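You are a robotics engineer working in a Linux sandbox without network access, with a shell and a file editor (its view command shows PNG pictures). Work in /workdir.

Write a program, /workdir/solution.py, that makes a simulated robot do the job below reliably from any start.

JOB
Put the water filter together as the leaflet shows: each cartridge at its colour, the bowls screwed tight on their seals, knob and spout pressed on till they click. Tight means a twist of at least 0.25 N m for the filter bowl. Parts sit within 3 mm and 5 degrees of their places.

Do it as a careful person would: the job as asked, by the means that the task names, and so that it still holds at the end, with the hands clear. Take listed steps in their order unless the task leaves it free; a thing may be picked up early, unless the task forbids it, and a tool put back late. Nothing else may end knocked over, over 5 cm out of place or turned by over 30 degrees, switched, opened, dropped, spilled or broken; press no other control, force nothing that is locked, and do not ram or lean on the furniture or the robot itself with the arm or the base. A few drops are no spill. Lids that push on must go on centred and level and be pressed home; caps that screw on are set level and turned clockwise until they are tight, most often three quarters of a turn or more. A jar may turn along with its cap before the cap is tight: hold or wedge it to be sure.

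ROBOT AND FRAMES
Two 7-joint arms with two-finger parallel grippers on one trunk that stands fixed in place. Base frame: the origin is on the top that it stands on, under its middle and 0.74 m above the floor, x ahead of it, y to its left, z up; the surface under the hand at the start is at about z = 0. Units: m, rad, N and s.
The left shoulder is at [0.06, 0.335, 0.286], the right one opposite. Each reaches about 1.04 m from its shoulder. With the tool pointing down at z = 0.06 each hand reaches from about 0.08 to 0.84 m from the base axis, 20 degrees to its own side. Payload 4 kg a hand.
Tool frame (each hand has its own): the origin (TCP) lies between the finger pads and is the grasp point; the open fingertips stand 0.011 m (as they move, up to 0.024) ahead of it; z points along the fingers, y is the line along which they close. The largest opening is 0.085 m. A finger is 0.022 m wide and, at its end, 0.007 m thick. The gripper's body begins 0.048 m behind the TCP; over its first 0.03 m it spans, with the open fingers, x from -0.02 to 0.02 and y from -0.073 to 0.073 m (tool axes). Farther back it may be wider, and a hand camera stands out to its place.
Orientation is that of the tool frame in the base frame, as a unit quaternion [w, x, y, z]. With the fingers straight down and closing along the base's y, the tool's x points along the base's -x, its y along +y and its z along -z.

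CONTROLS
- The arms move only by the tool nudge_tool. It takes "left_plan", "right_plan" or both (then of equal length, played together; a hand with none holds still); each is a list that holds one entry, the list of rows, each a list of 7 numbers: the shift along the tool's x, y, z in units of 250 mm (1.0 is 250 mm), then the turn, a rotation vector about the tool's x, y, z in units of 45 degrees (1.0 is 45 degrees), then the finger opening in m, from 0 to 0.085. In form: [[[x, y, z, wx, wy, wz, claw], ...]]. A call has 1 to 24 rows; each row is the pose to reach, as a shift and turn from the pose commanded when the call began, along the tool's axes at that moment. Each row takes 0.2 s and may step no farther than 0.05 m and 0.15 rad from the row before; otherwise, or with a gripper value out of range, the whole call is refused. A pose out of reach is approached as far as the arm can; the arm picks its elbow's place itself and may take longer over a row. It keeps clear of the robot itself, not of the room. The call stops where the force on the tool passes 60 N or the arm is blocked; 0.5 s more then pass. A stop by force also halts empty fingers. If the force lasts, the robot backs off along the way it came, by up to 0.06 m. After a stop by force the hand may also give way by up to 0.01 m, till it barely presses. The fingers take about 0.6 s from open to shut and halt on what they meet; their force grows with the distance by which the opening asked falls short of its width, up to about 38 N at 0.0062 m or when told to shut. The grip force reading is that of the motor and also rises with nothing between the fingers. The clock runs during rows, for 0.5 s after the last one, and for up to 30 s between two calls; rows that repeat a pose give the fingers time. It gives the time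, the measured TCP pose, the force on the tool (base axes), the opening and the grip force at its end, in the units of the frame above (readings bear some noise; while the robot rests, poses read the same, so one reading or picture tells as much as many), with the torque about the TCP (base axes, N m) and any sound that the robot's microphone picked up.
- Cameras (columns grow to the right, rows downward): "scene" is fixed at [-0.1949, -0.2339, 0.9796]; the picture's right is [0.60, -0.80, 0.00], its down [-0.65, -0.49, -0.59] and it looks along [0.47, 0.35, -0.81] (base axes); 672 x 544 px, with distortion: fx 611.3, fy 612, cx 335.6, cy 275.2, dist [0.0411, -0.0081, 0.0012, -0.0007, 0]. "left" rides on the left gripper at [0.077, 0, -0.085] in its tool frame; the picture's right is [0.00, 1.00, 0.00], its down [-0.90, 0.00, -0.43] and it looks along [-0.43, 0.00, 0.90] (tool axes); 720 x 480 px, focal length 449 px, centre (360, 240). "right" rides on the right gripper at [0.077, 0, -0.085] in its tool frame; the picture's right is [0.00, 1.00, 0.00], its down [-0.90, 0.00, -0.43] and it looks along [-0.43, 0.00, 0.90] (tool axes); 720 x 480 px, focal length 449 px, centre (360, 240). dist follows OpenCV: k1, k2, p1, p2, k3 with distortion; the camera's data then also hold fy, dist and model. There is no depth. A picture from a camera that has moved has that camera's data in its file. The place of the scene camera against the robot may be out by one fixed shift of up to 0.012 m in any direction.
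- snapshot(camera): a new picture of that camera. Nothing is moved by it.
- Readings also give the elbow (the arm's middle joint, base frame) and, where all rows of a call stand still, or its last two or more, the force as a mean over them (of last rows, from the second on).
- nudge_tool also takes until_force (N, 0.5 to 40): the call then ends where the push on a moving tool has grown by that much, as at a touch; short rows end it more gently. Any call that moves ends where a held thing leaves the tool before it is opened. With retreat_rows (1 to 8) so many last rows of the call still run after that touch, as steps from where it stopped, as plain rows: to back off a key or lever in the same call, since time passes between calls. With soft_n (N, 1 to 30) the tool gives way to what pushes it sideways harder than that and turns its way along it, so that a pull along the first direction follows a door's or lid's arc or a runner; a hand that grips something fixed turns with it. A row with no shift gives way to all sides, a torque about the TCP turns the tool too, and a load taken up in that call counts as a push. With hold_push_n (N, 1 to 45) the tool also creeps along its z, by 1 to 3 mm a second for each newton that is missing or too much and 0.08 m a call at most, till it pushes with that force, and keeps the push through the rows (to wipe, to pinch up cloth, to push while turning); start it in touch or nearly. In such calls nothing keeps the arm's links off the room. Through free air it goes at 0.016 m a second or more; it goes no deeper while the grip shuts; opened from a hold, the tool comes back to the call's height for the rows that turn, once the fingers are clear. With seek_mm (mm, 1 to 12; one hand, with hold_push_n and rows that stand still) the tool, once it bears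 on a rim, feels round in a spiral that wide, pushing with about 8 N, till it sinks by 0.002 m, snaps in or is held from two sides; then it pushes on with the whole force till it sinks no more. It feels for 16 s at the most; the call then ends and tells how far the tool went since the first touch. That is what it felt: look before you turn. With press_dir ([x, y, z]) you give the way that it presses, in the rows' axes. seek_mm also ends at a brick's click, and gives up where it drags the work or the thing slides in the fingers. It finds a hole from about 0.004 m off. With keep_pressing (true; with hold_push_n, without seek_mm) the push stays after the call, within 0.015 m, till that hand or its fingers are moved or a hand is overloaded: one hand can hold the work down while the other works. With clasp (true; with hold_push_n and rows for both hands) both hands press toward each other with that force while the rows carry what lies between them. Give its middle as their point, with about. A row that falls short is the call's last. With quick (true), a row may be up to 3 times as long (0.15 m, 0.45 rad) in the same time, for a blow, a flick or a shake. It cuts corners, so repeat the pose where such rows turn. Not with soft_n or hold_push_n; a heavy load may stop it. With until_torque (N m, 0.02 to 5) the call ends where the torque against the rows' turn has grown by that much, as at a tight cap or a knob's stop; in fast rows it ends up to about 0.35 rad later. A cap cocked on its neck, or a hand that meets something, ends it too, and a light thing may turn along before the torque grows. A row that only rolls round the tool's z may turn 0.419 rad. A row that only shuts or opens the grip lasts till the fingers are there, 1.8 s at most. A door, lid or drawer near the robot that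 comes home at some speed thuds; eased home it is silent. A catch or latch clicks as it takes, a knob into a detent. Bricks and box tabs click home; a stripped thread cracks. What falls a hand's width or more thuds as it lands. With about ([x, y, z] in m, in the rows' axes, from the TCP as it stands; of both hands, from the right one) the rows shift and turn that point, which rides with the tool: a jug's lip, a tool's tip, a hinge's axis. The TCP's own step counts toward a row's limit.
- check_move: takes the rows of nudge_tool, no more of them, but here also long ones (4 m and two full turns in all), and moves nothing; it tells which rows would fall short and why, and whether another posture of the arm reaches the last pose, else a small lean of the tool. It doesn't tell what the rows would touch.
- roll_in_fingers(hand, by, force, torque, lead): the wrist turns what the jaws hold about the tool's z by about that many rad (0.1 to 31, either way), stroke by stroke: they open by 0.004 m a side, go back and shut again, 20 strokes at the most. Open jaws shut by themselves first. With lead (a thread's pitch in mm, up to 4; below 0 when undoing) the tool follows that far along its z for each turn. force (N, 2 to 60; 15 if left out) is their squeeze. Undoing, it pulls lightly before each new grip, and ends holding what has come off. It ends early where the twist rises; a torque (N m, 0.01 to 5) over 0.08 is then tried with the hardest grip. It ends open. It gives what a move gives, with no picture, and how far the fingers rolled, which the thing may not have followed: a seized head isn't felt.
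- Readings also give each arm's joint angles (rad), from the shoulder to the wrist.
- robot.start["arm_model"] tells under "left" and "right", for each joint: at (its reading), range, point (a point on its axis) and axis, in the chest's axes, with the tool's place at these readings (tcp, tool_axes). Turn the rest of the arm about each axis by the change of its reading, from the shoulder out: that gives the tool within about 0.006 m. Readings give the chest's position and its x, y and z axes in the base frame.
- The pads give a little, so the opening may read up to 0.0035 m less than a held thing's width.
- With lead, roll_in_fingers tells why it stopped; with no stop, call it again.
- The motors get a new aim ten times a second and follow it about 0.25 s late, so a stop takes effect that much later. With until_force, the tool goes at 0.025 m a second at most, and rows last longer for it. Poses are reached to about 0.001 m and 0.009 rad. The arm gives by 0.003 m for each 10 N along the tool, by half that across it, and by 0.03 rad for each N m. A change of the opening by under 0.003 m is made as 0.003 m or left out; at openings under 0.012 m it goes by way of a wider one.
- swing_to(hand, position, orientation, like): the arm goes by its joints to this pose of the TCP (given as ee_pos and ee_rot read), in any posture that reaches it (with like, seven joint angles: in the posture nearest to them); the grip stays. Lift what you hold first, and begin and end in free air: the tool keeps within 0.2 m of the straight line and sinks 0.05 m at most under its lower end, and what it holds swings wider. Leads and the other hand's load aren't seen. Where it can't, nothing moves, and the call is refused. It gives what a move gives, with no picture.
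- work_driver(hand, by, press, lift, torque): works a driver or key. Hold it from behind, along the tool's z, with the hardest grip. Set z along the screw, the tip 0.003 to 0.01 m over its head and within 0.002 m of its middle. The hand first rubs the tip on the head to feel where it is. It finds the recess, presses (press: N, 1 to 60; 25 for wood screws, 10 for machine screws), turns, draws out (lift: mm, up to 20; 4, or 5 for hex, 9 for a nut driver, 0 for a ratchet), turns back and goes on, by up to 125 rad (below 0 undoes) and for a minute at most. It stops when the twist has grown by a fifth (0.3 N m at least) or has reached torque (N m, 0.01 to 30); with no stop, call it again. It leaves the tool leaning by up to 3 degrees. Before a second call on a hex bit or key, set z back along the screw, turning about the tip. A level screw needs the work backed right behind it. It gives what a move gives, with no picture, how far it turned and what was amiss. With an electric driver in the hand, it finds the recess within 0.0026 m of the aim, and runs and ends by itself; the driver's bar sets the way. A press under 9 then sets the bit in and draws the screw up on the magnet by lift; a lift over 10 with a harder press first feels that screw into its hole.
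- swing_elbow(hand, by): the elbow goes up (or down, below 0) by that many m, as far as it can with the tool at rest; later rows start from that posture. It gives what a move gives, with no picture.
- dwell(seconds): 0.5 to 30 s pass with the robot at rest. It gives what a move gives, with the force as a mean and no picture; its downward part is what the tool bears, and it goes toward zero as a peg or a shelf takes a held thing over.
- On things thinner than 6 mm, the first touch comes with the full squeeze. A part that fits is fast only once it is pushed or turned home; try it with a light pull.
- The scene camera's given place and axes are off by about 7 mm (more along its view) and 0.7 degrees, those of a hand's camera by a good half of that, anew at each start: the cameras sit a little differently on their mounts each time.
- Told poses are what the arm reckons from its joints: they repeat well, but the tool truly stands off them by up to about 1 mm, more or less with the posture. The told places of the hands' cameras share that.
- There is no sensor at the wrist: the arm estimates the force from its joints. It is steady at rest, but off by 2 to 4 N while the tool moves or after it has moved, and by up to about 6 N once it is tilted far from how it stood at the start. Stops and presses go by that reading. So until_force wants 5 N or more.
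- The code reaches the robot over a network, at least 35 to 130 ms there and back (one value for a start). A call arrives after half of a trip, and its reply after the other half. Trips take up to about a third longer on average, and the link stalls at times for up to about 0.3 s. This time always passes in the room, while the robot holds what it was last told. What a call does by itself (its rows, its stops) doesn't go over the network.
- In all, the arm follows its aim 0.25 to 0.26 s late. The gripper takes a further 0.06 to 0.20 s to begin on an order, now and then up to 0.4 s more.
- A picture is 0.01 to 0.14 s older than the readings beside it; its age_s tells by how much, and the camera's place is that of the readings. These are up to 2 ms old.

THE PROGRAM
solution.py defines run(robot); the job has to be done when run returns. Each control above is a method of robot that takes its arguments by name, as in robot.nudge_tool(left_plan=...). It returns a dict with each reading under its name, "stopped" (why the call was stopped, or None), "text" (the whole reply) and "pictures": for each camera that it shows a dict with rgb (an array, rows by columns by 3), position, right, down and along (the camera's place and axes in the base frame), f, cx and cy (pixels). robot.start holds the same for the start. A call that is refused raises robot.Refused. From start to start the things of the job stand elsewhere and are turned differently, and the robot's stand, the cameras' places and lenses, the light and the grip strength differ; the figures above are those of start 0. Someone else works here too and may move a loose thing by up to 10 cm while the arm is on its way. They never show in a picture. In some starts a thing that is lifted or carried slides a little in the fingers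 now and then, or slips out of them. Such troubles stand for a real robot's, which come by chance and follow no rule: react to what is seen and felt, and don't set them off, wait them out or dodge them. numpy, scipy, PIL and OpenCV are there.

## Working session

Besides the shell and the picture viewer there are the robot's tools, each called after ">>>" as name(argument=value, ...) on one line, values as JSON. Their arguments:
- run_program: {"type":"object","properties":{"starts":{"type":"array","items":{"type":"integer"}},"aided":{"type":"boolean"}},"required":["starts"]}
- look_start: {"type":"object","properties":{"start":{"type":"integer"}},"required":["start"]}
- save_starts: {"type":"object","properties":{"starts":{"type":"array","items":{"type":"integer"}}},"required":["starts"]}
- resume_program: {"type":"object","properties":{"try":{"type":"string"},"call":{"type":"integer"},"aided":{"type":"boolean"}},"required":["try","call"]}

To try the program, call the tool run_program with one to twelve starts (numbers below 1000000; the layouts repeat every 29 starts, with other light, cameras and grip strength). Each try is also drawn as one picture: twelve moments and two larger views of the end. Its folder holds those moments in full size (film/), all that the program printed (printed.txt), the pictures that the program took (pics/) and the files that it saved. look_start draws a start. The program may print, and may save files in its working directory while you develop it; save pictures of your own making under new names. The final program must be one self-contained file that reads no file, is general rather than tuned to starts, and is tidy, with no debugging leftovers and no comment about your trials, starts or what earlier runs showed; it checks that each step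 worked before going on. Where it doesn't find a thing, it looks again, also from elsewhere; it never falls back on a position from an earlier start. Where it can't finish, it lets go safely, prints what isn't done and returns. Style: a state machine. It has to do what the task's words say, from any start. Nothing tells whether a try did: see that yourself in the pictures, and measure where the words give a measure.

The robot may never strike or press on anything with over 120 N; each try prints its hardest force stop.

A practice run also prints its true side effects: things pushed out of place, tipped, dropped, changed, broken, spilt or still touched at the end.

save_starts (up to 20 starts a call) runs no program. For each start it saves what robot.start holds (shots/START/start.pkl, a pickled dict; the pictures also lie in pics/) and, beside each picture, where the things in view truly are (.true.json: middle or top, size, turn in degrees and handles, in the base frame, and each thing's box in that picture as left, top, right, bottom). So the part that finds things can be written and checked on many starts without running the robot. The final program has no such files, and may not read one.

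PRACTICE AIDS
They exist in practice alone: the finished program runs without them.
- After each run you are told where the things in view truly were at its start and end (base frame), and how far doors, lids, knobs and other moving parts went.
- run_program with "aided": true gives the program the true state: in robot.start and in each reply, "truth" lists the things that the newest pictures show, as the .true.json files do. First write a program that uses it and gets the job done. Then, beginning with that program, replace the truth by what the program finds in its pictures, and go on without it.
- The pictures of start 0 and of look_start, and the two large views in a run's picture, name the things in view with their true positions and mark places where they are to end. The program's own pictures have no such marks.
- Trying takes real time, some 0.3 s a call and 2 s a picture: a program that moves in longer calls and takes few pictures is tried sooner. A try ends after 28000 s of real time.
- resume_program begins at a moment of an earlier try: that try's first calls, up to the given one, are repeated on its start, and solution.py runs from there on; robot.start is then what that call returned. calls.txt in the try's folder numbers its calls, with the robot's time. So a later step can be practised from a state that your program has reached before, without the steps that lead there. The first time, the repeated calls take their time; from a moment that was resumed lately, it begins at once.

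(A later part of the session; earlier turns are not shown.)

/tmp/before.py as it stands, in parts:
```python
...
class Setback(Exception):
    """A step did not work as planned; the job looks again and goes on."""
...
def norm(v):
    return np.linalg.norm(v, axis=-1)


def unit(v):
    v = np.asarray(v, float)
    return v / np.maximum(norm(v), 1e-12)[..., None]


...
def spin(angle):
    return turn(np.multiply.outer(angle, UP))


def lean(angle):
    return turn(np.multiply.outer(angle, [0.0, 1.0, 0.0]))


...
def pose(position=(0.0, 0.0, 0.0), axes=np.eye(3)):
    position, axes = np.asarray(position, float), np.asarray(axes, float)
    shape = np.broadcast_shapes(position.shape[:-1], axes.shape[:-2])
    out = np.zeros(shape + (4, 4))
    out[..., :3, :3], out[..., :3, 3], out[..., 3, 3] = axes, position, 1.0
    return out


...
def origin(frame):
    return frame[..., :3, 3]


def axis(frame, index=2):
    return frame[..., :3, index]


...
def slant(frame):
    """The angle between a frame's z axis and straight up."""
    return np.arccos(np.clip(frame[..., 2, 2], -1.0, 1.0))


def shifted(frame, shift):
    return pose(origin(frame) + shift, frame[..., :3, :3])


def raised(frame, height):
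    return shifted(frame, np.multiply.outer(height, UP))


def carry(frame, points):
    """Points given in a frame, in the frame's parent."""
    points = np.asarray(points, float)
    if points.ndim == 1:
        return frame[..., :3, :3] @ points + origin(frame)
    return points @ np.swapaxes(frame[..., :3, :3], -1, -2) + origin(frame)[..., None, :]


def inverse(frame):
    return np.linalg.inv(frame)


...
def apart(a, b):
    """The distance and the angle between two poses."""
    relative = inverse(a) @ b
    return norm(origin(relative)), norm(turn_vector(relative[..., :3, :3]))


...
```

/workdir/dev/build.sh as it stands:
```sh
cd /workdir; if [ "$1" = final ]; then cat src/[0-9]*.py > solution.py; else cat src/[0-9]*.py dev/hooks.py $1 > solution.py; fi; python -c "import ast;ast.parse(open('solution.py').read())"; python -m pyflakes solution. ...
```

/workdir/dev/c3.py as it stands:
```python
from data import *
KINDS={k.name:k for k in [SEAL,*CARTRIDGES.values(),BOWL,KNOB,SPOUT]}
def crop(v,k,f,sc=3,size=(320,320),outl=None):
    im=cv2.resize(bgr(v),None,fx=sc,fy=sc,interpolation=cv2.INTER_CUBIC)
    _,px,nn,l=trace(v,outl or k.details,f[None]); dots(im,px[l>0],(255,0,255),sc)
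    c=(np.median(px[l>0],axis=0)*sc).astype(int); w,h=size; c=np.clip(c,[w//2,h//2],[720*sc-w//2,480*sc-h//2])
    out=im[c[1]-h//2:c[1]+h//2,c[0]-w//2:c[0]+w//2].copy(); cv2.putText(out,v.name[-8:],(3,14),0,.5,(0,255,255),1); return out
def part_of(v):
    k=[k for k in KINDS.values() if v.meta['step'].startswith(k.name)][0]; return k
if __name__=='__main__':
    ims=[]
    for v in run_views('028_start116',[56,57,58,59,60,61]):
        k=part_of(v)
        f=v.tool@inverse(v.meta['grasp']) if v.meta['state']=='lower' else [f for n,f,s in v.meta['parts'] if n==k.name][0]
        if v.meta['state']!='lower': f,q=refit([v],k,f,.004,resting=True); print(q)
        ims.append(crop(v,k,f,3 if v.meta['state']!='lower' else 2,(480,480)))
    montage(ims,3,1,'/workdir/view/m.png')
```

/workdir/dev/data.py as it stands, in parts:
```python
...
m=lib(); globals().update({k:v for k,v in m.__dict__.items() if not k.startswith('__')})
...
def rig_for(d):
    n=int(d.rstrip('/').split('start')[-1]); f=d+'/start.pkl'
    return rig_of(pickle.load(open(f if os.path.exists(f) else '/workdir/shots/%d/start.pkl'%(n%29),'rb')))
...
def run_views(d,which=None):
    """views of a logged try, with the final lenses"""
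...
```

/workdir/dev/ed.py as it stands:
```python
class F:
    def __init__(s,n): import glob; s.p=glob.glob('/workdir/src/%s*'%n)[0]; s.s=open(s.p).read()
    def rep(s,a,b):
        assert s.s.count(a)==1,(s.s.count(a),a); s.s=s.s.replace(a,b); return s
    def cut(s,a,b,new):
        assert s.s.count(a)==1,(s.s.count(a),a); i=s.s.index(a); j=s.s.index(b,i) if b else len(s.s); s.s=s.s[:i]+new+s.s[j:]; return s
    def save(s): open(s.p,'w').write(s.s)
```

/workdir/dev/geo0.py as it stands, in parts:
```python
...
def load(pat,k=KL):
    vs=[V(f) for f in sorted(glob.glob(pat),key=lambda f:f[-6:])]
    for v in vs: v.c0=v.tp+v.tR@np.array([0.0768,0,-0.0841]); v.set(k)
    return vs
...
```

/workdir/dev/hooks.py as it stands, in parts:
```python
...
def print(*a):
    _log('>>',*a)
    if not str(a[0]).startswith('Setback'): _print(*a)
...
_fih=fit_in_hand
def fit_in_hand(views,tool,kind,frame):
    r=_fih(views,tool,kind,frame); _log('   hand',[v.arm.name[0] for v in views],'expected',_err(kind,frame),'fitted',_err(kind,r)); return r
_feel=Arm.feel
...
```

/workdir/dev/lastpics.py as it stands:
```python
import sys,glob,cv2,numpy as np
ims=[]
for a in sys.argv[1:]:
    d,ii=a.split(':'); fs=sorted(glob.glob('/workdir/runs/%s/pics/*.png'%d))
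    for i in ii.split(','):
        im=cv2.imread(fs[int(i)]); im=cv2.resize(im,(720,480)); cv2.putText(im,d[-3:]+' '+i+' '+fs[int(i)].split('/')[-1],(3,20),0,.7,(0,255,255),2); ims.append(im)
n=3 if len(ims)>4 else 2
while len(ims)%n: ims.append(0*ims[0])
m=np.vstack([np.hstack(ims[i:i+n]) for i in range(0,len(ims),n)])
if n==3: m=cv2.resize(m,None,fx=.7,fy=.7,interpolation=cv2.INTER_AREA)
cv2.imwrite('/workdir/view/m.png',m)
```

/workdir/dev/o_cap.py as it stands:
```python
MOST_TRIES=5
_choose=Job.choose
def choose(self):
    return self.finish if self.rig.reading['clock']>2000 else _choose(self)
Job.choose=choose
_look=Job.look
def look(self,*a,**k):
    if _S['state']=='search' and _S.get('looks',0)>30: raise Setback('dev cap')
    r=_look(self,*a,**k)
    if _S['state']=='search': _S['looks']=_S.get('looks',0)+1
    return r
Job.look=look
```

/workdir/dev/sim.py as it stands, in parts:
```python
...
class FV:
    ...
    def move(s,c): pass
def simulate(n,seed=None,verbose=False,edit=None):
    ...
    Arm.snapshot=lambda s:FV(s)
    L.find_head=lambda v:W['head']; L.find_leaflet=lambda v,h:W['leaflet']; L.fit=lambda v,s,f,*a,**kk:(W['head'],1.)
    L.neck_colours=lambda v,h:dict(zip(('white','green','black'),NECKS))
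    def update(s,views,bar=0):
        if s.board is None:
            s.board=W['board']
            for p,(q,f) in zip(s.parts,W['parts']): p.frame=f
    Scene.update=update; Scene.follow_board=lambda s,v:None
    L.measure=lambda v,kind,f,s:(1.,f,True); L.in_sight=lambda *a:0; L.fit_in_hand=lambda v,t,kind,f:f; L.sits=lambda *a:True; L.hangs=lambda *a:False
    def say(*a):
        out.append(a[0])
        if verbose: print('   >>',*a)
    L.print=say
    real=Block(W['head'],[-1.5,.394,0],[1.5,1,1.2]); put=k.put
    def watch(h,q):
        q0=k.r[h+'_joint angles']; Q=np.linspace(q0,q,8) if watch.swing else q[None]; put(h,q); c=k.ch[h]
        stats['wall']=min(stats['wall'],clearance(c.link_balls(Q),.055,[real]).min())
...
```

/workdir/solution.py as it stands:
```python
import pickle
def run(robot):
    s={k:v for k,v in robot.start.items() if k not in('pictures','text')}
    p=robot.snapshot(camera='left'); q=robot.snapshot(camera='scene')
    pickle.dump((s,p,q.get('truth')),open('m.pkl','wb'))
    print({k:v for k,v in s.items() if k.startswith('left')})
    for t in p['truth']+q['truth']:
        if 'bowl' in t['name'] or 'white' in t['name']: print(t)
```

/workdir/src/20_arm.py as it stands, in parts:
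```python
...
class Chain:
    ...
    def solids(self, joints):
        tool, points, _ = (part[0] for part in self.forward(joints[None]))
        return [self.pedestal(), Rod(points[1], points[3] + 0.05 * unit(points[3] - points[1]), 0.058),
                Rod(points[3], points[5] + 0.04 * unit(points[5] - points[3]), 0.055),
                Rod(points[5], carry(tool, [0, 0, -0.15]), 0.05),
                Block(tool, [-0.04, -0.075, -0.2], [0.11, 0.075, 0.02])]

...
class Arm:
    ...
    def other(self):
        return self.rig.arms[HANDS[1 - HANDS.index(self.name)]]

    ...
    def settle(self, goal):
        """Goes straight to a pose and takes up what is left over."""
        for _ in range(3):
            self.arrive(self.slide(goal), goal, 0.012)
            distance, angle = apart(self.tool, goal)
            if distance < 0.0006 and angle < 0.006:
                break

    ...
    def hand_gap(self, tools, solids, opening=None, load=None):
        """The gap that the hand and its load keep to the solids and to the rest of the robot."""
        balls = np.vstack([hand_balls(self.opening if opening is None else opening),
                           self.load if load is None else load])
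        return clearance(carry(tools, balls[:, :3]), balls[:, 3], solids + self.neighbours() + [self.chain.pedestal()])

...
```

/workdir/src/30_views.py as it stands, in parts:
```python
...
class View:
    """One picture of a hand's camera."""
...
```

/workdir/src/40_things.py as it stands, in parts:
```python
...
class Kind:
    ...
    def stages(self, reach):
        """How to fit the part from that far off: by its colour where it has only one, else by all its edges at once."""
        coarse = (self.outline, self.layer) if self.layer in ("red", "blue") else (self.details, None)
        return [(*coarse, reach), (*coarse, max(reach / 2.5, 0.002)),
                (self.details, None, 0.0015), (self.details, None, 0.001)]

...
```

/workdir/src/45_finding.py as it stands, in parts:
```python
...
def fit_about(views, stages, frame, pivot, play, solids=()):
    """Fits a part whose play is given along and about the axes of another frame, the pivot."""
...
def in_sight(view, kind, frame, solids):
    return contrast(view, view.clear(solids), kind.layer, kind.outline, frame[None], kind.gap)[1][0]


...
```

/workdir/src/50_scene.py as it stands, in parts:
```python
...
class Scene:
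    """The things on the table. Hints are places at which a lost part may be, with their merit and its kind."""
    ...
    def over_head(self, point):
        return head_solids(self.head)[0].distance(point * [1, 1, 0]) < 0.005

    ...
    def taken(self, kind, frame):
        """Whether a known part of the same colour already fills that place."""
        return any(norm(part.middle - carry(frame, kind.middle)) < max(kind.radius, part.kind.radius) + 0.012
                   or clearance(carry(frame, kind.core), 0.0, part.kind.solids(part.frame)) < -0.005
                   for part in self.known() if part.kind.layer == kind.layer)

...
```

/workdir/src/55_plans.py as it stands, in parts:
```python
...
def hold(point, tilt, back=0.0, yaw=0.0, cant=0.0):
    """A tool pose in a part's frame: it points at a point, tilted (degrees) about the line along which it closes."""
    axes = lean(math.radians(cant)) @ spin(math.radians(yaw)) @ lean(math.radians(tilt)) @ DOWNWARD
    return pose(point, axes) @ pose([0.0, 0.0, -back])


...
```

>>> resume_program(try="057_start416", call=350, aided=true)

```text
start 416: the program ran to its end; ended at 590 s after 2 calls; force stops 0; side effects: wf bowl1 is still touched; picture: runs/058_start416/film.png
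truly, at the start (base frame, m): rubber seal middle [0.23, 0.405, 0.023], turned -102.0 degrees; white cartridge middle [0.465, 0.551, 0.052], turned -169.0 degrees; rubber seal middle [0.214, 0.327, 0.023], turned -102.0 degrees; green cartridge middle [0.262, 0.571, 0.052], turned 123.0 degrees; rubber seal middle [0.198, 0.249, 0.023], turned -102.0 degrees; black cartridge middle [0.354, 0.477, 0.052], turned -3.0 degrees; filter bowl middle [0.284, -0.051, 0.028], turned -167.0 degrees; filter bowl middle [0.417, 0.009, 0.028], turned 139.0 degrees; filter bowl middle [0.283, -0.21, 0.028], turned 158.0 degrees; spout middle [0.177, 0.146, 0.086], turned -12.0 degrees; tap knob middle [0.126, 0.06, 0.013], turned -144.0 degrees; leaflet middle [0.592, 0.136, 0.133], turned -90.0 degrees; parts board middle [0.207, 0.296, 0.016], turned -102.0 degrees
truly, at the end (base frame, m): rubber seal middle [0.344, 0.152, 0.037], turned -117.0 degrees; white cartridge middle [0.346, 0.328, 0.086], turned 156.0 degrees; rubber seal middle [0.344, 0.328, 0.037], turned -40.0 degrees; green cartridge middle [0.344, 0.24, 0.086], turned 64.0 degrees; rubber seal middle [0.344, 0.24, 0.037], turned -90.0 degrees; black cartridge middle [0.344, 0.152, 0.086], turned -62.0 degrees; filter bowl middle [0.284, -0.051, 0.028], turned -167.0 degrees; filter bowl middle [0.346, 0.304, 0.218], turned -2.0 degrees; filter bowl middle [0.283, -0.21, 0.028], turned 158.0 degrees; spout middle [0.176, 0.145, 0.086], turned -11.0 degrees; tap knob middle [0.126, 0.06, 0.013], turned -144.0 degrees; parts board middle [0.206, 0.294, 0.016], turned -101.0 degrees; leaflet middle [0.592, 0.136, 0.133], turned -90.0 degrees
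{'left_ee_pos': [0.3457, 0.3269, 0.2479], 'left_ee_rot': [0.432, 0.559, 0.562, -0.43], 'left_contact_force': [-2.7, 2.4, -2.8], 'left_torque': [-0.25, -0.06, 0.07], 'left_grip_width': 0.0564, 'left_finger_force': 33.3, 'left_joint angles': [-0.744, 0.696, 0.091, 1.984, -0.754, 1.689, -0.278], 'left_elbow': [0.2551, 0.5169, 0.6081], "left joints allow a turn about the tool's z of": [5.76, -3.142]}
{'name': 'white cartridge', 'centre': [0.346, 0.328, 0.086], 'size': [0.036, 0.034, 0.104], 'yaw': 156.0, 'tilt': 0, 'foot_top_z': [0.034, 0.138]}
{'name': 'filter bowl', 'centre': [0.284, -0.051, 0.028], 'size': [0.058, 0.057, 0.107], 'yaw': -167.0, 'tilt': 90, 'foot_top_z': [0.0, 0.057]}
{'name': 'filter bowl', 'centre': [0.346, 0.304, 0.218], 'size': [0.058, 0.057, 0.107], 'yaw': -2.0, 'tilt': 13, 'foot_top_z': [0.159, 0.277]}
{'name': 'filter bowl', 'centre': [0.283, -0.21, 0.028], 'size': [0.058, 0.057, 0.107], 'yaw': 158.0, 'tilt': 90, 'foot_top_z': [0.0, 0.057]}
{'name': 'white cartridge', 'centre': [0.346, 0.328, 0.086], 'size': [0.036, 0.034, 0.104], 'yaw': 156.0, 'tilt': 0, 'foot_top_z': [0.034, 0.138]}
{'name': 'filter bowl', 'centre': [0.284, -0.051, 0.028], 'size': [0.058, 0.057, 0.107], 'yaw': -167.0, 'tilt': 90, 'foot_top_z': [0.0, 0.057]}
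{'name': 'filter bowl', 'centre': [0.346, 0.304, 0.218], 'size': [0.058, 0.057, 0.107], 'yaw': -2.0, 'tilt': 13, 'foot_top_z': [0.159, 0.277]}
{'name': 'filter bowl', 'centre': [0.283, -0.21, 0.028], 'size': [0.058, 0.057, 0.107], 'yaw': 158.0, 'tilt': 90, 'foot_top_z': [0.0, 0.057]}
```

```bash
cd /workdir && sh dev/build.sh final && cat > dev/r1.py <<'EOF'
from c3 import *
import json
def final_views(d,which,openings={}):
    d='/workdir/runs/'+d; r=rig_for(d); fs=sorted(glob.glob(d+'/pics/*.png')); out=[]
    for i in which:
        f=fs[i]; p=json.load(open(f[:-3]+'json')); hand=f.split('_')[-1][:-4]; rgb=cv2.cvtColor(cv2.imread(f),cv2.COLOR_BGR2RGB)
        r.reading={**r.reading,hand+'_grip_width':openings.get(i,0.085)}
        v=View({**p,'rgb':rgb},r.arms[hand]); v.tool=v.told@inverse(CAMERA_MOUNT); v.robot=MAST; v.raw=rgb; v.name='#%d'%i; v.index=i; out.append(v)
    return r,out
if __name__=='__main__':
    r,V=final_views('057_start416',[5,6,7,8,9,10,11,12,13,14,15,16,17,18,19,60,61,62,63,64],{60:.0564,61:.0564,63:.0564})
    V={v.index:v for v in V}; H0=pose([.345,.24,0],spin(-np.pi/2)); heads={}
    for hand in('left','right'):
        vs=[v for i,v in V.items() if i<20 and v.arm.name==hand and fit([v],HEAD_STAGES,H0,FLAT_PLAY)[1]>.6]
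        h=H0
        for _ in range(2): h,s=fit(vs,HEAD_STAGES,h,[0.01,0.01,0.0002,0,0,0.03],calibrate=True)
        print(hand,[v.index for v in vs],s,origin(h),origin(r.arms[hand].lens)); heads[hand]=h
    for i in(62,64): V[i].move(heads['left']@inverse(heads['right']))
    pickle.dump((V,heads),open('/tmp/v416.pkl','wb')) if 0 else None
    grasp=hold(0.085*UP,-75)
    for own,side in((60,None),(61,62),(63,64)):
        tool=V[own].tool; views=[V[own]]+([V[side]] if side else [])
        g=min([hold(0.085*UP,s*75) for s in(1,-1)],key=lambda g:slant(tool@inverse(g))); frame=tool@inverse(g)
        print(own,side,'expected',carry(frame,BOWL.middle).round(4),np.degrees(slant(frame)).round(),'tcp',origin(tool).round(4))
        f=fit_in_hand(views,tool,BOWL,frame); print('  now',carry(f,BOWL.middle).round(4),np.degrees(slant(f)).round())
        play=[0.003,0.0004,0.003,0.008,0.06,0.008]; res=[]
        for name,way in(('down',-UP),('out',axis(tool))):
            for slide in(0,.008,.016,.024):
                for sw in(-.24,-.12,0,.12,.24):
                    t=shifted(tool,slide*way)@pose(axes=lean(sw)); t0=time.time()
                    f,s=fit_about(views,BOWL.stages(0.007),t@g_ if 0 else t@inverse(g),t,play)
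                    res.append((round(s,2),name,slide,sw,carry(f,BOWL.middle).round(4).tolist(),np.degrees(slant(f)).round(),round(time.time()-t0,2)))
        for x in sorted(res,reverse=True)[:8]: print('   ',x)
EOF
cd dev && python r1.py
```

```text
left [5, 6, 7, 14, 15, 16, 17, 18, 19] 0.9522315997569692 [ 0.34566284  0.23964624 -0.00067779] [-5.31268214e-05  4.17721257e-03  3.89497590e-03]
right [8, 9, 10, 11, 12, 13] 0.967061189136789 [3.43561126e-01 2.40229409e-01 2.49824979e-04] [-0.0034819   0.0005729   0.00453762]
60 None expected [0.346  0.3265 0.2155] 0.0 tcp [0.346  0.3266 0.247 ]
  now [0.3461 0.3161 0.209 ] 4.0
    (np.float64(0.84), 'out', 0.008, -0.24, [0.3463, 0.3045, 0.2157], np.float64(16.0), 0.04)
    (np.float64(0.83), 'out', 0.016, -0.24, [0.3463, 0.303, 0.2173], np.float64(13.0), 0.04)
    (np.float64(0.75), 'out', 0.016, -0.12, [0.3463, 0.3018, 0.2117], np.float64(13.0), 0.04)
    (np.float64(0.74), 'out', 0.024, -0.12, [0.3463, 0.299, 0.2069], np.float64(11.0), 0.04)
    (np.float64(0.73), 'out', 0.016, 0, [0.345, 0.3085, 0.2143], np.float64(5.0), 0.04)
    (np.float64(0.73), 'out', 0.008, -0.12, [0.3462, 0.3034, 0.2167], np.float64(12.0), 0.04)
    (np.float64(0.71), 'out', 0.024, -0.24, [0.3464, 0.3001, 0.2131], np.float64(14.0), 0.04)
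    (np.float64(0.67), 'down', 0.016, 0.12, [0.3461, 0.3311, 0.2016], np.float64(10.0), 0.03)
61 62 expected [0.346  0.3316 0.2218] 5.0 tcp [0.3459 0.3291 0.2532]
  now [0.346  0.3316 0.2218] 5.0
    (np.float64(0.67), 'out', 0.016, -0.12, [0.3464, 0.3084, 0.2166], np.float64(7.0), 0.08)
    (np.float64(0.67), 'out', 0.016, -0.24, [0.3464, 0.3084, 0.2167], np.float64(7.0), 0.07)
    (np.float64(0.65), 'out', 0.008, -0.24, [0.3463, 0.3111, 0.2193], np.float64(11.0), 0.07)
    (np.float64(0.64), 'out', 0.024, -0.12, [0.3464, 0.3084, 0.2157], np.float64(7.0), 0.07)
    (np.float64(0.63), 'out', 0.024, -0.24, [0.3464, 0.3083, 0.2158], np.float64(7.0), 0.08)
    (np.float64(0.62), 'out', 0.016, 0, [0.3455, 0.3124, 0.2206], np.float64(1.0), 0.07)
    (np.float64(0.6), 'out', 0.008, -0.12, [0.3453, 0.3138, 0.2175], np.float64(6.0), 0.06)
    (np.float64(0.58), 'out', 0.024, 0, [0.3461, 0.3074, 0.2156], np.float64(1.0), 0.08)
63 64 expected [0.3463 0.324  0.2258] 2.0 tcp [0.3464 0.3252 0.2572]
  now [0.3465 0.3241 0.225 ] 1.0
    (np.float64(0.77), 'out', 0.016, -0.24, [0.3468, 0.3024, 0.2279], np.float64(13.0), 0.06)
    (np.float64(0.76), 'out', 0.016, -0.12, [0.3467, 0.3024, 0.2277], np.float64(13.0), 0.06)
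    (np.float64(0.76), 'out', 0.008, -0.24, [0.3468, 0.3024, 0.2279], np.float64(13.0), 0.06)
    (np.float64(0.63), 'out', 0.016, 0, [0.3459, 0.3053, 0.2267], np.float64(7.0), 0.06)
    (np.float64(0.62), 'out', 0.008, -0.12, [0.3458, 0.3066, 0.2242], np.float64(11.0), 0.06)
    (np.float64(0.61), 'out', 0, -0.24, [0.346, 0.3107, 0.2257], np.float64(18.0), 0.08)
    (np.float64(0.61), 'down', 0, -0.24, [0.346, 0.3107, 0.2257], np.float64(18.0), 0.07)
    (np.float64(0.6), 'out', 0.024, 0, [0.3465, 0.3, 0.2221], np.float64(8.0), 0.06)
```

```bash
cd /workdir/dev && cat > r2.py <<'EOF'
from c3 import *
from r1 import final_views
def hyps(views,tool,kind,frame,was_down):
    play = [0.003, 0.002, 0.003, 0.2, 0.15, 0.1] if kind is SEAL else [0.003, 0.0004, 0.003, 0.008, 0.06, 0.008]
    f,s=fit_about(views,kind.stages(0.0015),frame,tool,play); out=[(-1,0,0,s,f)]
    ways=[-UP]+([was_down,unit(was_down-UP)] if was_down[2]>-.9 else [])
    for w,n in [(0,0)]+list(itertools.product(range(len(ways)),(1,2,3))):
        for sw in (-2,-1,0,1,2):
            t=shifted(tool,0.008*n*ways[w])@pose(axes=lean(.12*sw))
            f,s=fit_about(views,kind.stages(0.007),t@inverse(tool)@frame,t,play); out.append((w,n,sw,s,f))
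    return out
R=[]
for d in sorted(glob.glob('/workdir/runs/0[34][0-9]_start*')):
    if d.split('/')[-1][:3] not in('032','036','037','039','040') or not os.path.exists(d+'/meta.pkl'): continue
    try: M=pickle.load(open(d+'/meta.pkl','rb'))
    except Exception: continue
    idx=[i for i,x in enumerate(M) if x['state']=='lower' and M[i-1]['state']=='pick' and x['hand']==M[i-1]['hand'] and not x['step'].startswith(('spout','seal'))]
    try:
        for v in run_views(d.split('/')[-1],idx):
            k=part_of(v); frame=v.tool@inverse(v.meta['grasp']); c=carry(frame,k.middle)
            tt=[t for t in v.truth if k.name in t['name']]
            if not tt: continue
            t=min(tt,key=lambda t:norm(c-t['centre']))
            if norm(c-t['centre'])>.04: continue
            x=M[v.index-1]['last']; Rp=Rotation.from_quat(np.roll(x[v.arm.name+'_ee_rot'],-1)).as_matrix()
            wd=v.tool[:3,:3]@Rp.T@-UP
            R.append(dict(name=v.name,kind=k.name,frame=frame,truth=t,wd=wd,tool=v.tool,h=hyps([v],v.tool,k,frame,wd)))
    except AssertionError: pass
    print(d,len(R),flush=True); pickle.dump(R,open('/tmp/r2.pkl','wb'))
EOF
timeout 570 python r2.py | tail -2
```

```text
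/workdir/runs/040_start261 239
/workdir/runs/040_start277 247
```

```bash
cd /workdir/dev && cat > r3.py <<'EOF'
from c3 import *
R=pickle.load(open('/tmp/r2.pkl','rb'))
def err(r,f):
    k=KINDS[r['kind']]; t=r['truth']; c=carry(f,k.middle)-t['centre']
    return norm(c[:2])*1000,c[2]*1000,abs(np.degrees(slant(f))-(t['tilt'] if t['tilt']<90 else 180-t['tilt']))
def pick(r,rule):
    best,merit,tag=r['frame'],.35,None
    for w,n,sw,s,f in r['h']:
        d=rule(w,n,sw)
        if d is not None and s-d>merit: best,merit,tag=f,s-d,(w,n,sw,round(float(s),2))
    return best,tag
rules={'none':lambda w,n,sw:None,'old':lambda w,n,sw:0 if w<0 else .05+.03*n if w==0 and sw==0 else None}
for a in(.02,.04,.06): 
  for b in (.05,.1): rules['new %.2f %.2f'%(a,b)]=lambda w,n,sw,a=a,b=b:0 if w<0 else b+.03*n+a*abs(sw)
for kind in('bowl','cartridge','knob'):
    Q=[r for r in R if kind in r['kind']]; print(kind,len(Q))
    for nm,rule in rules.items():
        E=np.array([err(r,pick(r,rule)[0]) for r in Q]); print('  %-14s xy med %.1f p90 %.1f max %.1f n>4 %d | z max %.1f | tilt p90 %.1f max %.1f n>3 %d'%(nm,np.median(E[:,0]),np.percentile(E[:,0],90),E[:,0].max(),(E[:,0]>4).sum(),np.abs(E[:,1]).max(),np.percentile(E[:,2],90),E[:,2].max(),(E[:,2]>3).sum()))
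for r in R:
    a,b,c=[(np.round(err(r,f),1).tolist(),t) for f,t in (pick(r,rules[k]) for k in('none','old','new 0.04 0.05'))]
    if max(a[0][0],b[0][0],c[0][0])>4 or max(a[0][2],b[0][2],c[0][2])>3.5 or abs(a[0][1])>5: print(r['name'],r['kind'],r['truth']['tilt'],a[0],b,c)
EOF
python r3.py
```

```text
bowl 106
  none           xy med 0.7 p90 1.4 max 6.7 n>4 1 | z max 2.4 | tilt p90 0.9 max 2.9 n>3 0
  old            xy med 1.0 p90 1.8 max 2.7 n>4 0 | z max 2.6 | tilt p90 1.5 max 3.2 n>3 1
  new 0.02 0.05  xy med 1.0 p90 1.8 max 2.7 n>4 0 | z max 2.6 | tilt p90 1.5 max 3.2 n>3 1
  new 0.02 0.10  xy med 1.0 p90 1.8 max 4.1 n>4 1 | z max 2.6 | tilt p90 1.5 max 5.9 n>3 2
  new 0.04 0.05  xy med 1.0 p90 1.8 max 2.7 n>4 0 | z max 2.6 | tilt p90 1.5 max 3.2 n>3 1
  new 0.04 0.10  xy med 1.0 p90 1.8 max 4.1 n>4 1 | z max 2.6 | tilt p90 1.5 max 5.9 n>3 2
  new 0.06 0.05  xy med 1.0 p90 1.8 max 2.7 n>4 0 | z max 2.6 | tilt p90 1.5 max 3.2 n>3 1
  new 0.06 0.10  xy med 1.0 p90 1.8 max 4.1 n>4 1 | z max 2.6 | tilt p90 1.5 max 5.9 n>3 2
cartridge 103
  none           xy med 0.8 p90 1.7 max 2.8 n>4 0 | z max 16.9 | tilt p90 0.7 max 1.7 n>3 0
  old            xy med 0.9 p90 1.6 max 3.7 n>4 0 | z max 1.7 | tilt p90 0.6 max 5.4 n>3 1
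  new 0.02 0.05  xy med 0.9 p90 1.6 max 3.7 n>4 0 | z max 1.7 | tilt p90 0.6 max 5.4 n>3 1
  new 0.02 0.10  xy med 0.9 p90 1.6 max 3.7 n>4 0 | z max 1.7 | tilt p90 0.6 max 5.4 n>3 1
  new 0.04 0.05  xy med 0.9 p90 1.6 max 3.7 n>4 0 | z max 1.7 | tilt p90 0.6 max 5.4 n>3 1
  new 0.04 0.10  xy med 0.9 p90 1.6 max 3.7 n>4 0 | z max 1.7 | tilt p90 0.6 max 5.4 n>3 1
  new 0.06 0.05  xy med 0.9 p90 1.6 max 3.7 n>4 0 | z max 1.7 | tilt p90 0.6 max 5.4 n>3 1
  new 0.06 0.10  xy med 0.9 p90 1.6 max 3.7 n>4 0 | z max 1.7 | tilt p90 0.6 max 5.4 n>3 1
knob 38
  none           xy med 0.7 p90 1.4 max 1.8 n>4 0 | z max 2.0 | tilt p90 0.5 max 0.7 n>3 0
  old            xy med 0.8 p90 1.2 max 1.3 n>4 0 | z max 1.5 | tilt p90 0.8 max 1.4 n>3 0
  new 0.02 0.05  xy med 0.8 p90 1.2 max 1.3 n>4 0 | z max 1.5 | tilt p90 0.9 max 2.6 n>3 0
  new 0.02 0.10  xy med 0.8 p90 1.2 max 1.3 n>4 0 | z max 1.5 | tilt p90 0.8 max 1.4 n>3 0
  new 0.04 0.05  xy med 0.8 p90 1.2 max 1.3 n>4 0 | z max 1.5 | tilt p90 0.9 max 2.6 n>3 0
  new 0.04 0.10  xy med 0.8 p90 1.2 max 1.3 n>4 0 | z max 1.5 | tilt p90 0.8 max 1.4 n>3 0
  new 0.06 0.05  xy med 0.8 p90 1.2 max 1.3 n>4 0 | z max 1.5 | tilt p90 0.8 max 1.4 n>3 0
  new 0.06 0.10  xy med 0.8 p90 1.2 max 1.3 n>4 0 | z max 1.5 | tilt p90 0.8 max 1.4 n>3 0
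036_start194#44 white cartridge 0 [1.5, 0.0, 0.1] ([3.7, 0.2, 5.4], (-1, 0, 0, 0.78)) ([3.7, 0.2, 5.4], (-1, 0, 0, 0.78))
037_start199#75 white cartridge 0 [1.6, 5.1, 0.3] ([2.1, 0.2, 0.3], (0, 0, 0, 0.82)) ([2.1, 0.2, 0.3], (0, 0, 0, 0.82))
037_start204#43 white cartridge 0 [0.3, 16.9, 0.4] ([0.9, 0.8, 0.2], (0, 2, 0, 0.91)) ([0.9, 0.8, 0.2], (0, 2, 0, 0.91))
040_start243#58 bowl 1 [6.7, -1.2, 0.9] ([2.4, 0.2, 0.2], (0, 0, 0, 0.81)) ([2.4, 0.2, 0.2], (0, 0, 0, 0.81))
```

```bash
cd /workdir/dev && PYTHONPATH=. python - <<'EOF'
from ed import F
F('45').cut('def fit_in_hand(','def in_sight(','''def fit_in_hand(views, tool, kind, frame, taken):
    """Where a held part truly is. Since the hand took it, at the pose taken, it may have slid down and swung."""
    play = [0.003, 0.002, 0.003, 0.2, 0.15, 0.1] if kind is SEAL else [0.003, 0.0004, 0.003, 0.008, 0.06, 0.008]
    was_up = tool[:3, :3] @ taken[2, :3]
    ups = unit([UP, UP + was_up, was_up]) if was_up[2] < 0.9 else [UP]
    tries = [(tool, 0.0015, 0.0)]
    for (slide, up), swing in itertools.product([(0, UP), *itertools.product((1, 2, 3), ups)], range(-2, 3)):
        pivot = shifted(tool, -0.008 * slide * up) @ pose(axes=lean(0.12 * swing))
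        tries.append((pivot, 0.007, 0.05 + 0.03 * (slide + abs(swing))))
    best, merit = frame, 0.35
    for pivot, reach, doubt in tries:
        held, share = fit_about(views, kind.stages(reach), pivot @ inverse(tool) @ frame, pivot, play)
        if share - doubt > merit:
            best, merit = held, share - doubt
    return best


''').save()
F('60').rep("seen = inverse(fit_in_hand(views, arm.tool, kind, held)) @ arm.tool","seen = inverse(fit_in_hand(views, arm.tool, kind, held, self.move.source @ picked)) @ arm.tool").save()
EOF
sed -i 's/def fit_in_hand(views,tool,kind,frame):/def fit_in_hand(views,tool,kind,frame,taken):/; s/r=_fih(views,tool,kind,frame);/r=_fih(views,tool,kind,frame,taken);/' hooks.py; sed -i 's/lambda v,t,kind,f:f;/lambda v,t,kind,f,q:f;/' sim.py
cat > r4.py <<'EOF'
from c3 import *
def old(views, tool, kind, frame):
    play = [0.003, 0.002, 0.003, 0.2, 0.15, 0.1] if kind is SEAL else [0.003, 0.0004, 0.003, 0.008, 0.06, 0.008]
    best, merit = frame, 0.35
    for slide, reach, doubt in [(0.0, 0.0015, 0.0)] + [(0.008 * n, 0.007, 0.05 + 0.03 * n) for n in range(4)]:
        held, share = fit_about(views, kind.stages(reach), raised(frame, -slide), raised(tool, -slide), play)
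        if share - doubt > merit: best, merit = held, share - doubt
    return best
def err(k,f,t): 
    c=carry(f,[0.0285,0,0.0755] if k is SPOUT else k.middle)-t['centre']; return [round(norm(c[:2])*1000,1),round(c[2]*1000,1),round(np.degrees(slant(f))-t['tilt'],1)]
N={'seal':0,'spout':0}; G=[]
for d in sorted(glob.glob('/workdir/runs/0[34][0-9]_start*')):
    if d.split('/')[-1][:3] not in('036','037','039','040') or not os.path.exists(d+'/meta.pkl'): continue
    try: M=pickle.load(open(d+'/meta.pkl','rb'))
    except Exception: continue
    idx=[i for i,x in enumerate(M) if x['state']=='lower' and (x['step'].startswith('seal') and M[i-1]['state']=='pick' or x['step']=='spout' and M[i-1]['state']=='lower' and M[i-2]['state']=='pick')]
    try:
        for v in run_views(d.split('/')[-1],idx):
            k=part_of(v); hand=v.arm.name
            if k is SPOUT: hand=v.arm.other.name; v.move(v.meta['heads'][hand]@inverse(v.meta['heads'][v.arm.name]))
            tool=v.arm.rig.arms[hand].tool; frame=tool@inverse(v.meta['grasp']); c=carry(frame,k.middle)
            tt=[t for t in v.truth if k.name in t['name']]
            if not tt: continue
            t=min(tt,key=lambda t:norm(c-t['centre']))
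            x=M[v.index-1-(k is SPOUT)]['last']; taken=pose(axes=Rotation.from_quat(np.roll(x[hand+'_ee_rot'],-1)).as_matrix())
            a,b=old([v],tool,k,frame),fit_in_hand([v],tool,k,frame,taken); N[k.name]+=1
            if apart(a,b)[0]>.0005 or apart(a,b)[1]>.02: print(v.name,k.name,err(k,frame,t),err(k,a,t),err(k,b,t),flush=True)
    except AssertionError: pass
print(N)
EOF
timeout 570 python r4.py
```

```text
036_start191#79 spout [np.float64(1.3), np.float64(1.5), np.float64(-3.8)] [np.float64(4.7), np.float64(1.3), np.float64(-3.8)] [np.float64(2.1), np.float64(-1.3), np.float64(0.1)]
{'seal': 105, 'spout': 34}
```

```bash
cd /workdir/dev && cat > r5.py <<'EOF'
from c3 import *
G=[]
for d in sorted(glob.glob('/workdir/runs/0[34][0-9]_start*')):
    if d.split('/')[-1][:3] not in('036','037','040') or not os.path.exists(d+'/meta.pkl'): continue
    try: M=pickle.load(open(d+'/meta.pkl','rb'))
    except Exception: continue
    r=rig_for(d); sc=Scene(r)
    for i,x in enumerate(M[:-1]):
        if x['state']=='lower' and M[i-1]['state']=='pick':
            y=next((m for m in M[i+1:] if m['state']!='lower'),None)
            if y is None: continue
            k=[k for k in KINDS.values() if x['step'].startswith(k.name)][0]; r.reading={**r.reading,**x['last']}; arm=r.arms[x['hand']]
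            sc.head=x['heads'][x['hand']]; sc.leaflet=x['leaflet']; sc.board=x['board']
            for p,(n,f,s) in zip(sc.parts,x['parts']): p.frame,p.seated=f,s
            held=arm.tool@inverse(x['grasp']); h=HANDLING[k]
            if not sc.over_head(origin(held)): continue
            target=raised(held,h.seat[2,3]+sc.head[2,3]-held[2,3]); drop=h.entry+HOVER-h.seat[2,3]
            part=min((p for p in sc.parts if p.kind is k and not p.seated),key=lambda p:norm(p.middle-origin(r.arms[x['hand']].tool*0+pose(M[i-1]['last'][x['hand']+'_ee_pos']))))
            S=sc.solids(part); g=[arm.hand_gap(raised(target@q,np.array([0,drop+.01-HOVER])),S,h.widths[0],NO_LOAD)*1000 for q in(x['grasp'],y['grasp'])]
            G.append((k.name.split()[-1],*g[0],*g[1]))
for k in('seal','cartridge','bowl','knob','spout'):
    A=np.array([g[1:] for g in G if g[0]==k]); print(k,len(A),'planned goal/hover, measured goal/hover: min',A.min(0).round(1),'p5',np.percentile(A,5,axis=0).round(1))
EOF
python r5.py
```

```text
seal 101 planned goal/hover, measured goal/hover: min [-2.7 16.9 -2.9 15.9] p5 [-2.  17.3 -1.  17.4]
cartridge 99 planned goal/hover, measured goal/hover: min [18.8 38.9 18.4 37.8] p5 [22.4 40.3 22.3 40.1]
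bowl 99 planned goal/hover, measured goal/hover: min [ 6.5 33.4  6.5 33.5] p5 [ 7.2 59.1  7.2 59.9]
knob 33 planned goal/hover, measured goal/hover: min [ 5.3 13.3  4.9 12.9] p5 [ 5.5 17.1  5.  16.7]
spout 33 planned goal/hover, measured goal/hover: min [36.  44.8 32.8 41.5] p5 [39.8 51.4 37.2 48. ]
```

```bash
cd /workdir/dev && PYTHONPATH=. python - <<'EOF'
from ed import F
F('60').rep('''            arm.settle(raised(goal, move.drop + 0.01 - HOVER))
''','''            hover = raised(goal, move.drop + 0.01 - HOVER)
            if arm.hand_gap(np.stack([hover, goal]), self.scene.solids(part), load=NO_LOAD).min() < -0.006:
                raise Setback(f"the {kind.name} has slid too far in the fingers")
            arm.settle(hover)
''').save()
EOF
cd .. && python dev/lastpics.py 057_start408:73,74,75,76,77,78,79,80,82
```

```text
(no output)
```

View /workdir/view/m.png

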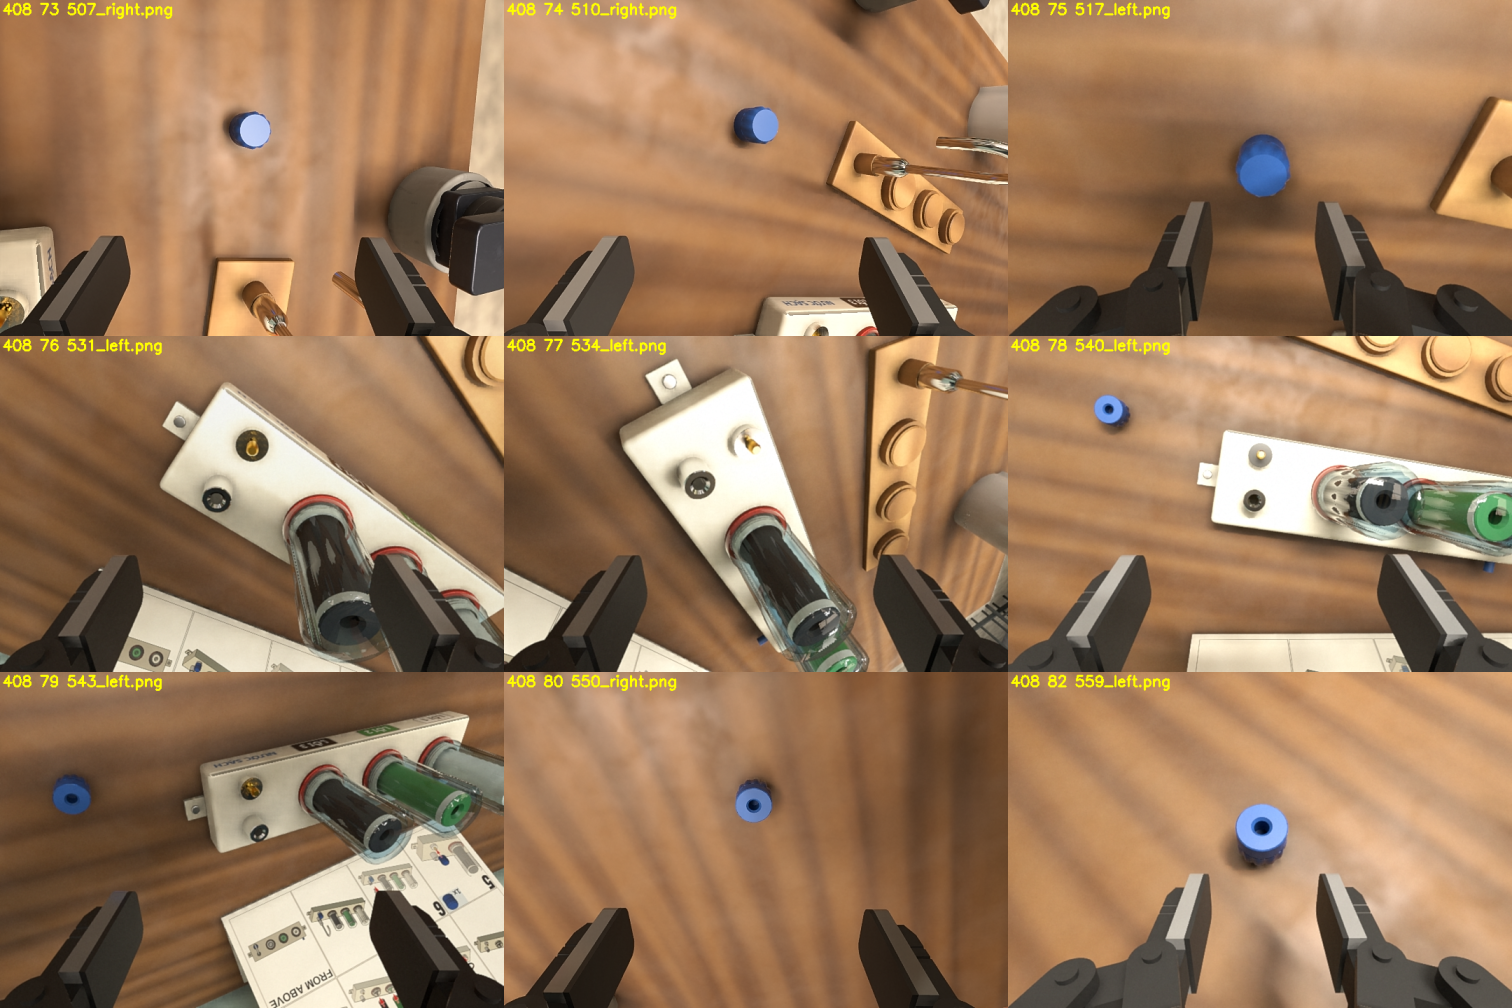

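```bash
cd /workdir && cat dev/o_d1.py dev/o_drop.py dev/sb.sh; for d in runs/039_start*; do echo $d $(grep -h "DROP\|Not done\|put together" $d/log.txt | cut -c1-90 | tr '\n' '|'); done
```

```text
import os as _os,re as _re
_n=int((_re.findall(r'start(\d+)',_os.getcwd()) or [0])[0])
_w=['lift',0.5,'over',0.8,0.3,'over'][(_n//2)%6]
if _n%2:
    ONLY=lambda q:q.kind in(KNOB,SPOUT)
    _DROPSEL=lambda r:[('knob',_w),('spout',_w)]
else:
    _c=['white','green','black'][(_n//2+_n//6)%3]
    ONLY=lambda q:_c in q.name
    _DROPSEL=lambda r:[('seal',_w),('cartridge',_w),('bowl',_w)]
    if _n%4==0:
        _cmd3=Arm.command
        def _c3(self,control,**k):
            if control=='roll_in_fingers' and not _S.get('faked'):
                _S['faked']=1; return {**_cmd3(self,control,**{**k,'by':7}),'stopped':'twist faked'}
            return _cmd3(self,control,**k)
        Arm.command=_c3
# forced slips: (kind name, when); when: 'lift', a share of the carry, or 'over'
import os as _os
_DROPS=[('spout','lift'),('spout',0.5),('spout','over'),('knob',0.5),('knob','over'),('bowl',0.5),('bowl','over'),('white','over'),('black',0.7),('seal',0.6),('seal','over'),('green',0.4)]
_S['drop']=None
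_run2=run
def run(robot):
    p=robot.start['pictures']['scene']['rgb']
    _S['drop']=list(_DROPSEL(robot))
    _run2(robot)
def _slip(job):
    arm=job.move.arm; _S['drop'].pop(0); arm.load=NO_LOAD; arm.grip(HANDLING[job.step.kind].opening+0.01); _log('   FORCED SLIP at',_mm(origin(arm.tool),0)); raise Slip('forced')
def _due(job): return _S['drop'] and _S['drop'][0][0] in job.step.kind.name
_bring=Job.bring
def bring(self):
    if _due(self):
        w=_S['drop'][0][1]; arm=self.move.arm
        if w=='lift': _slip(self)
        if w!='over':
            def play(path,*a,**k):
                del arm.play; Arm.play(arm,path[:max(int(len(path)*w),1)],*a,**k); _slip(self)
            def swing(posture):
                del arm.swing; Arm.swing(arm,arm.joints+w*(posture-arm.joints)); _slip(self)
            self.park(arm.other); arm.play=play; arm.swing=swing
            try: return _bring(self)
            finally: arm.__dict__.pop('play',None); arm.__dict__.pop('swing',None)
    return _bring(self)
Job.bring=bring
_lower=Job.lower
def lower(self):
    if _due(self): _slip(self)
    return _lower(self)
Job.lower=lower
for d in /workdir/runs/$1*; do echo "== $(basename $d)"; awk '/\[.*\] #/{s=$0; sub(/.*\[/,"",s); sub(/\].*/,"",s)} /#[0-9]+$/{n=$NF} /LOSE|FORCED|UNSURE|hangs True|>> [^N]|!!|STAGING|Trace|Error|lost \[.+\]/{ if ($0 !~ /put together/) print substr($0,1,150) "  {" s " " n "}"}' $d/log.txt; done
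runs/039_start209 498.4 >> Not done: spout, finding the white cartridge, finding the black cartridge, findi|
runs/039_start210 498.9 >> Not done: black cartridge at the black neck, bowl at the black neck, finding the|
runs/039_start211 465.5 >> Not done: spout, finding the white cartridge, finding the black cartridge, findi|
runs/039_start212 672.8 >> The water filter is put together.|
runs/039_start213 567.1 >> Not done: spout, finding the white cartridge, finding the black cartridge, findi|
runs/039_start214 420.4 >> The water filter is put together.|
runs/039_start215 371.7 >> Not done: spout, finding the white cartridge, finding the black cartridge, findi|
runs/039_start216 666.0 >> The water filter is put together.|
runs/039_start217 506.1 >> Not done: spout, finding the seal, finding the seal, finding the seal.|
runs/039_start218 617.2 >> The water filter is put together.|
runs/039_start219 253.7 >> Not done: knob, spout, finding the bowl, finding the bowl.|
runs/039_start220 461.1 >> The water filter is put together.|
```

```bash
cd /workdir && sh dev/build.sh "dev/o_cap.py dev/o_d1.py dev/o_drop.py"; sed -i "s/_DROPSEL=lambda r:\[('knob',_w),('spout',_w)\]/ONLY=lambda q:q.kind is SPOUT; _DROPSEL=lambda r:[('spout',_w)]/" dev/o_d1.py; sh dev/build.sh "dev/o_cap.py dev/o_d1.py dev/o_drop.py"
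```

```text
(no output)
```

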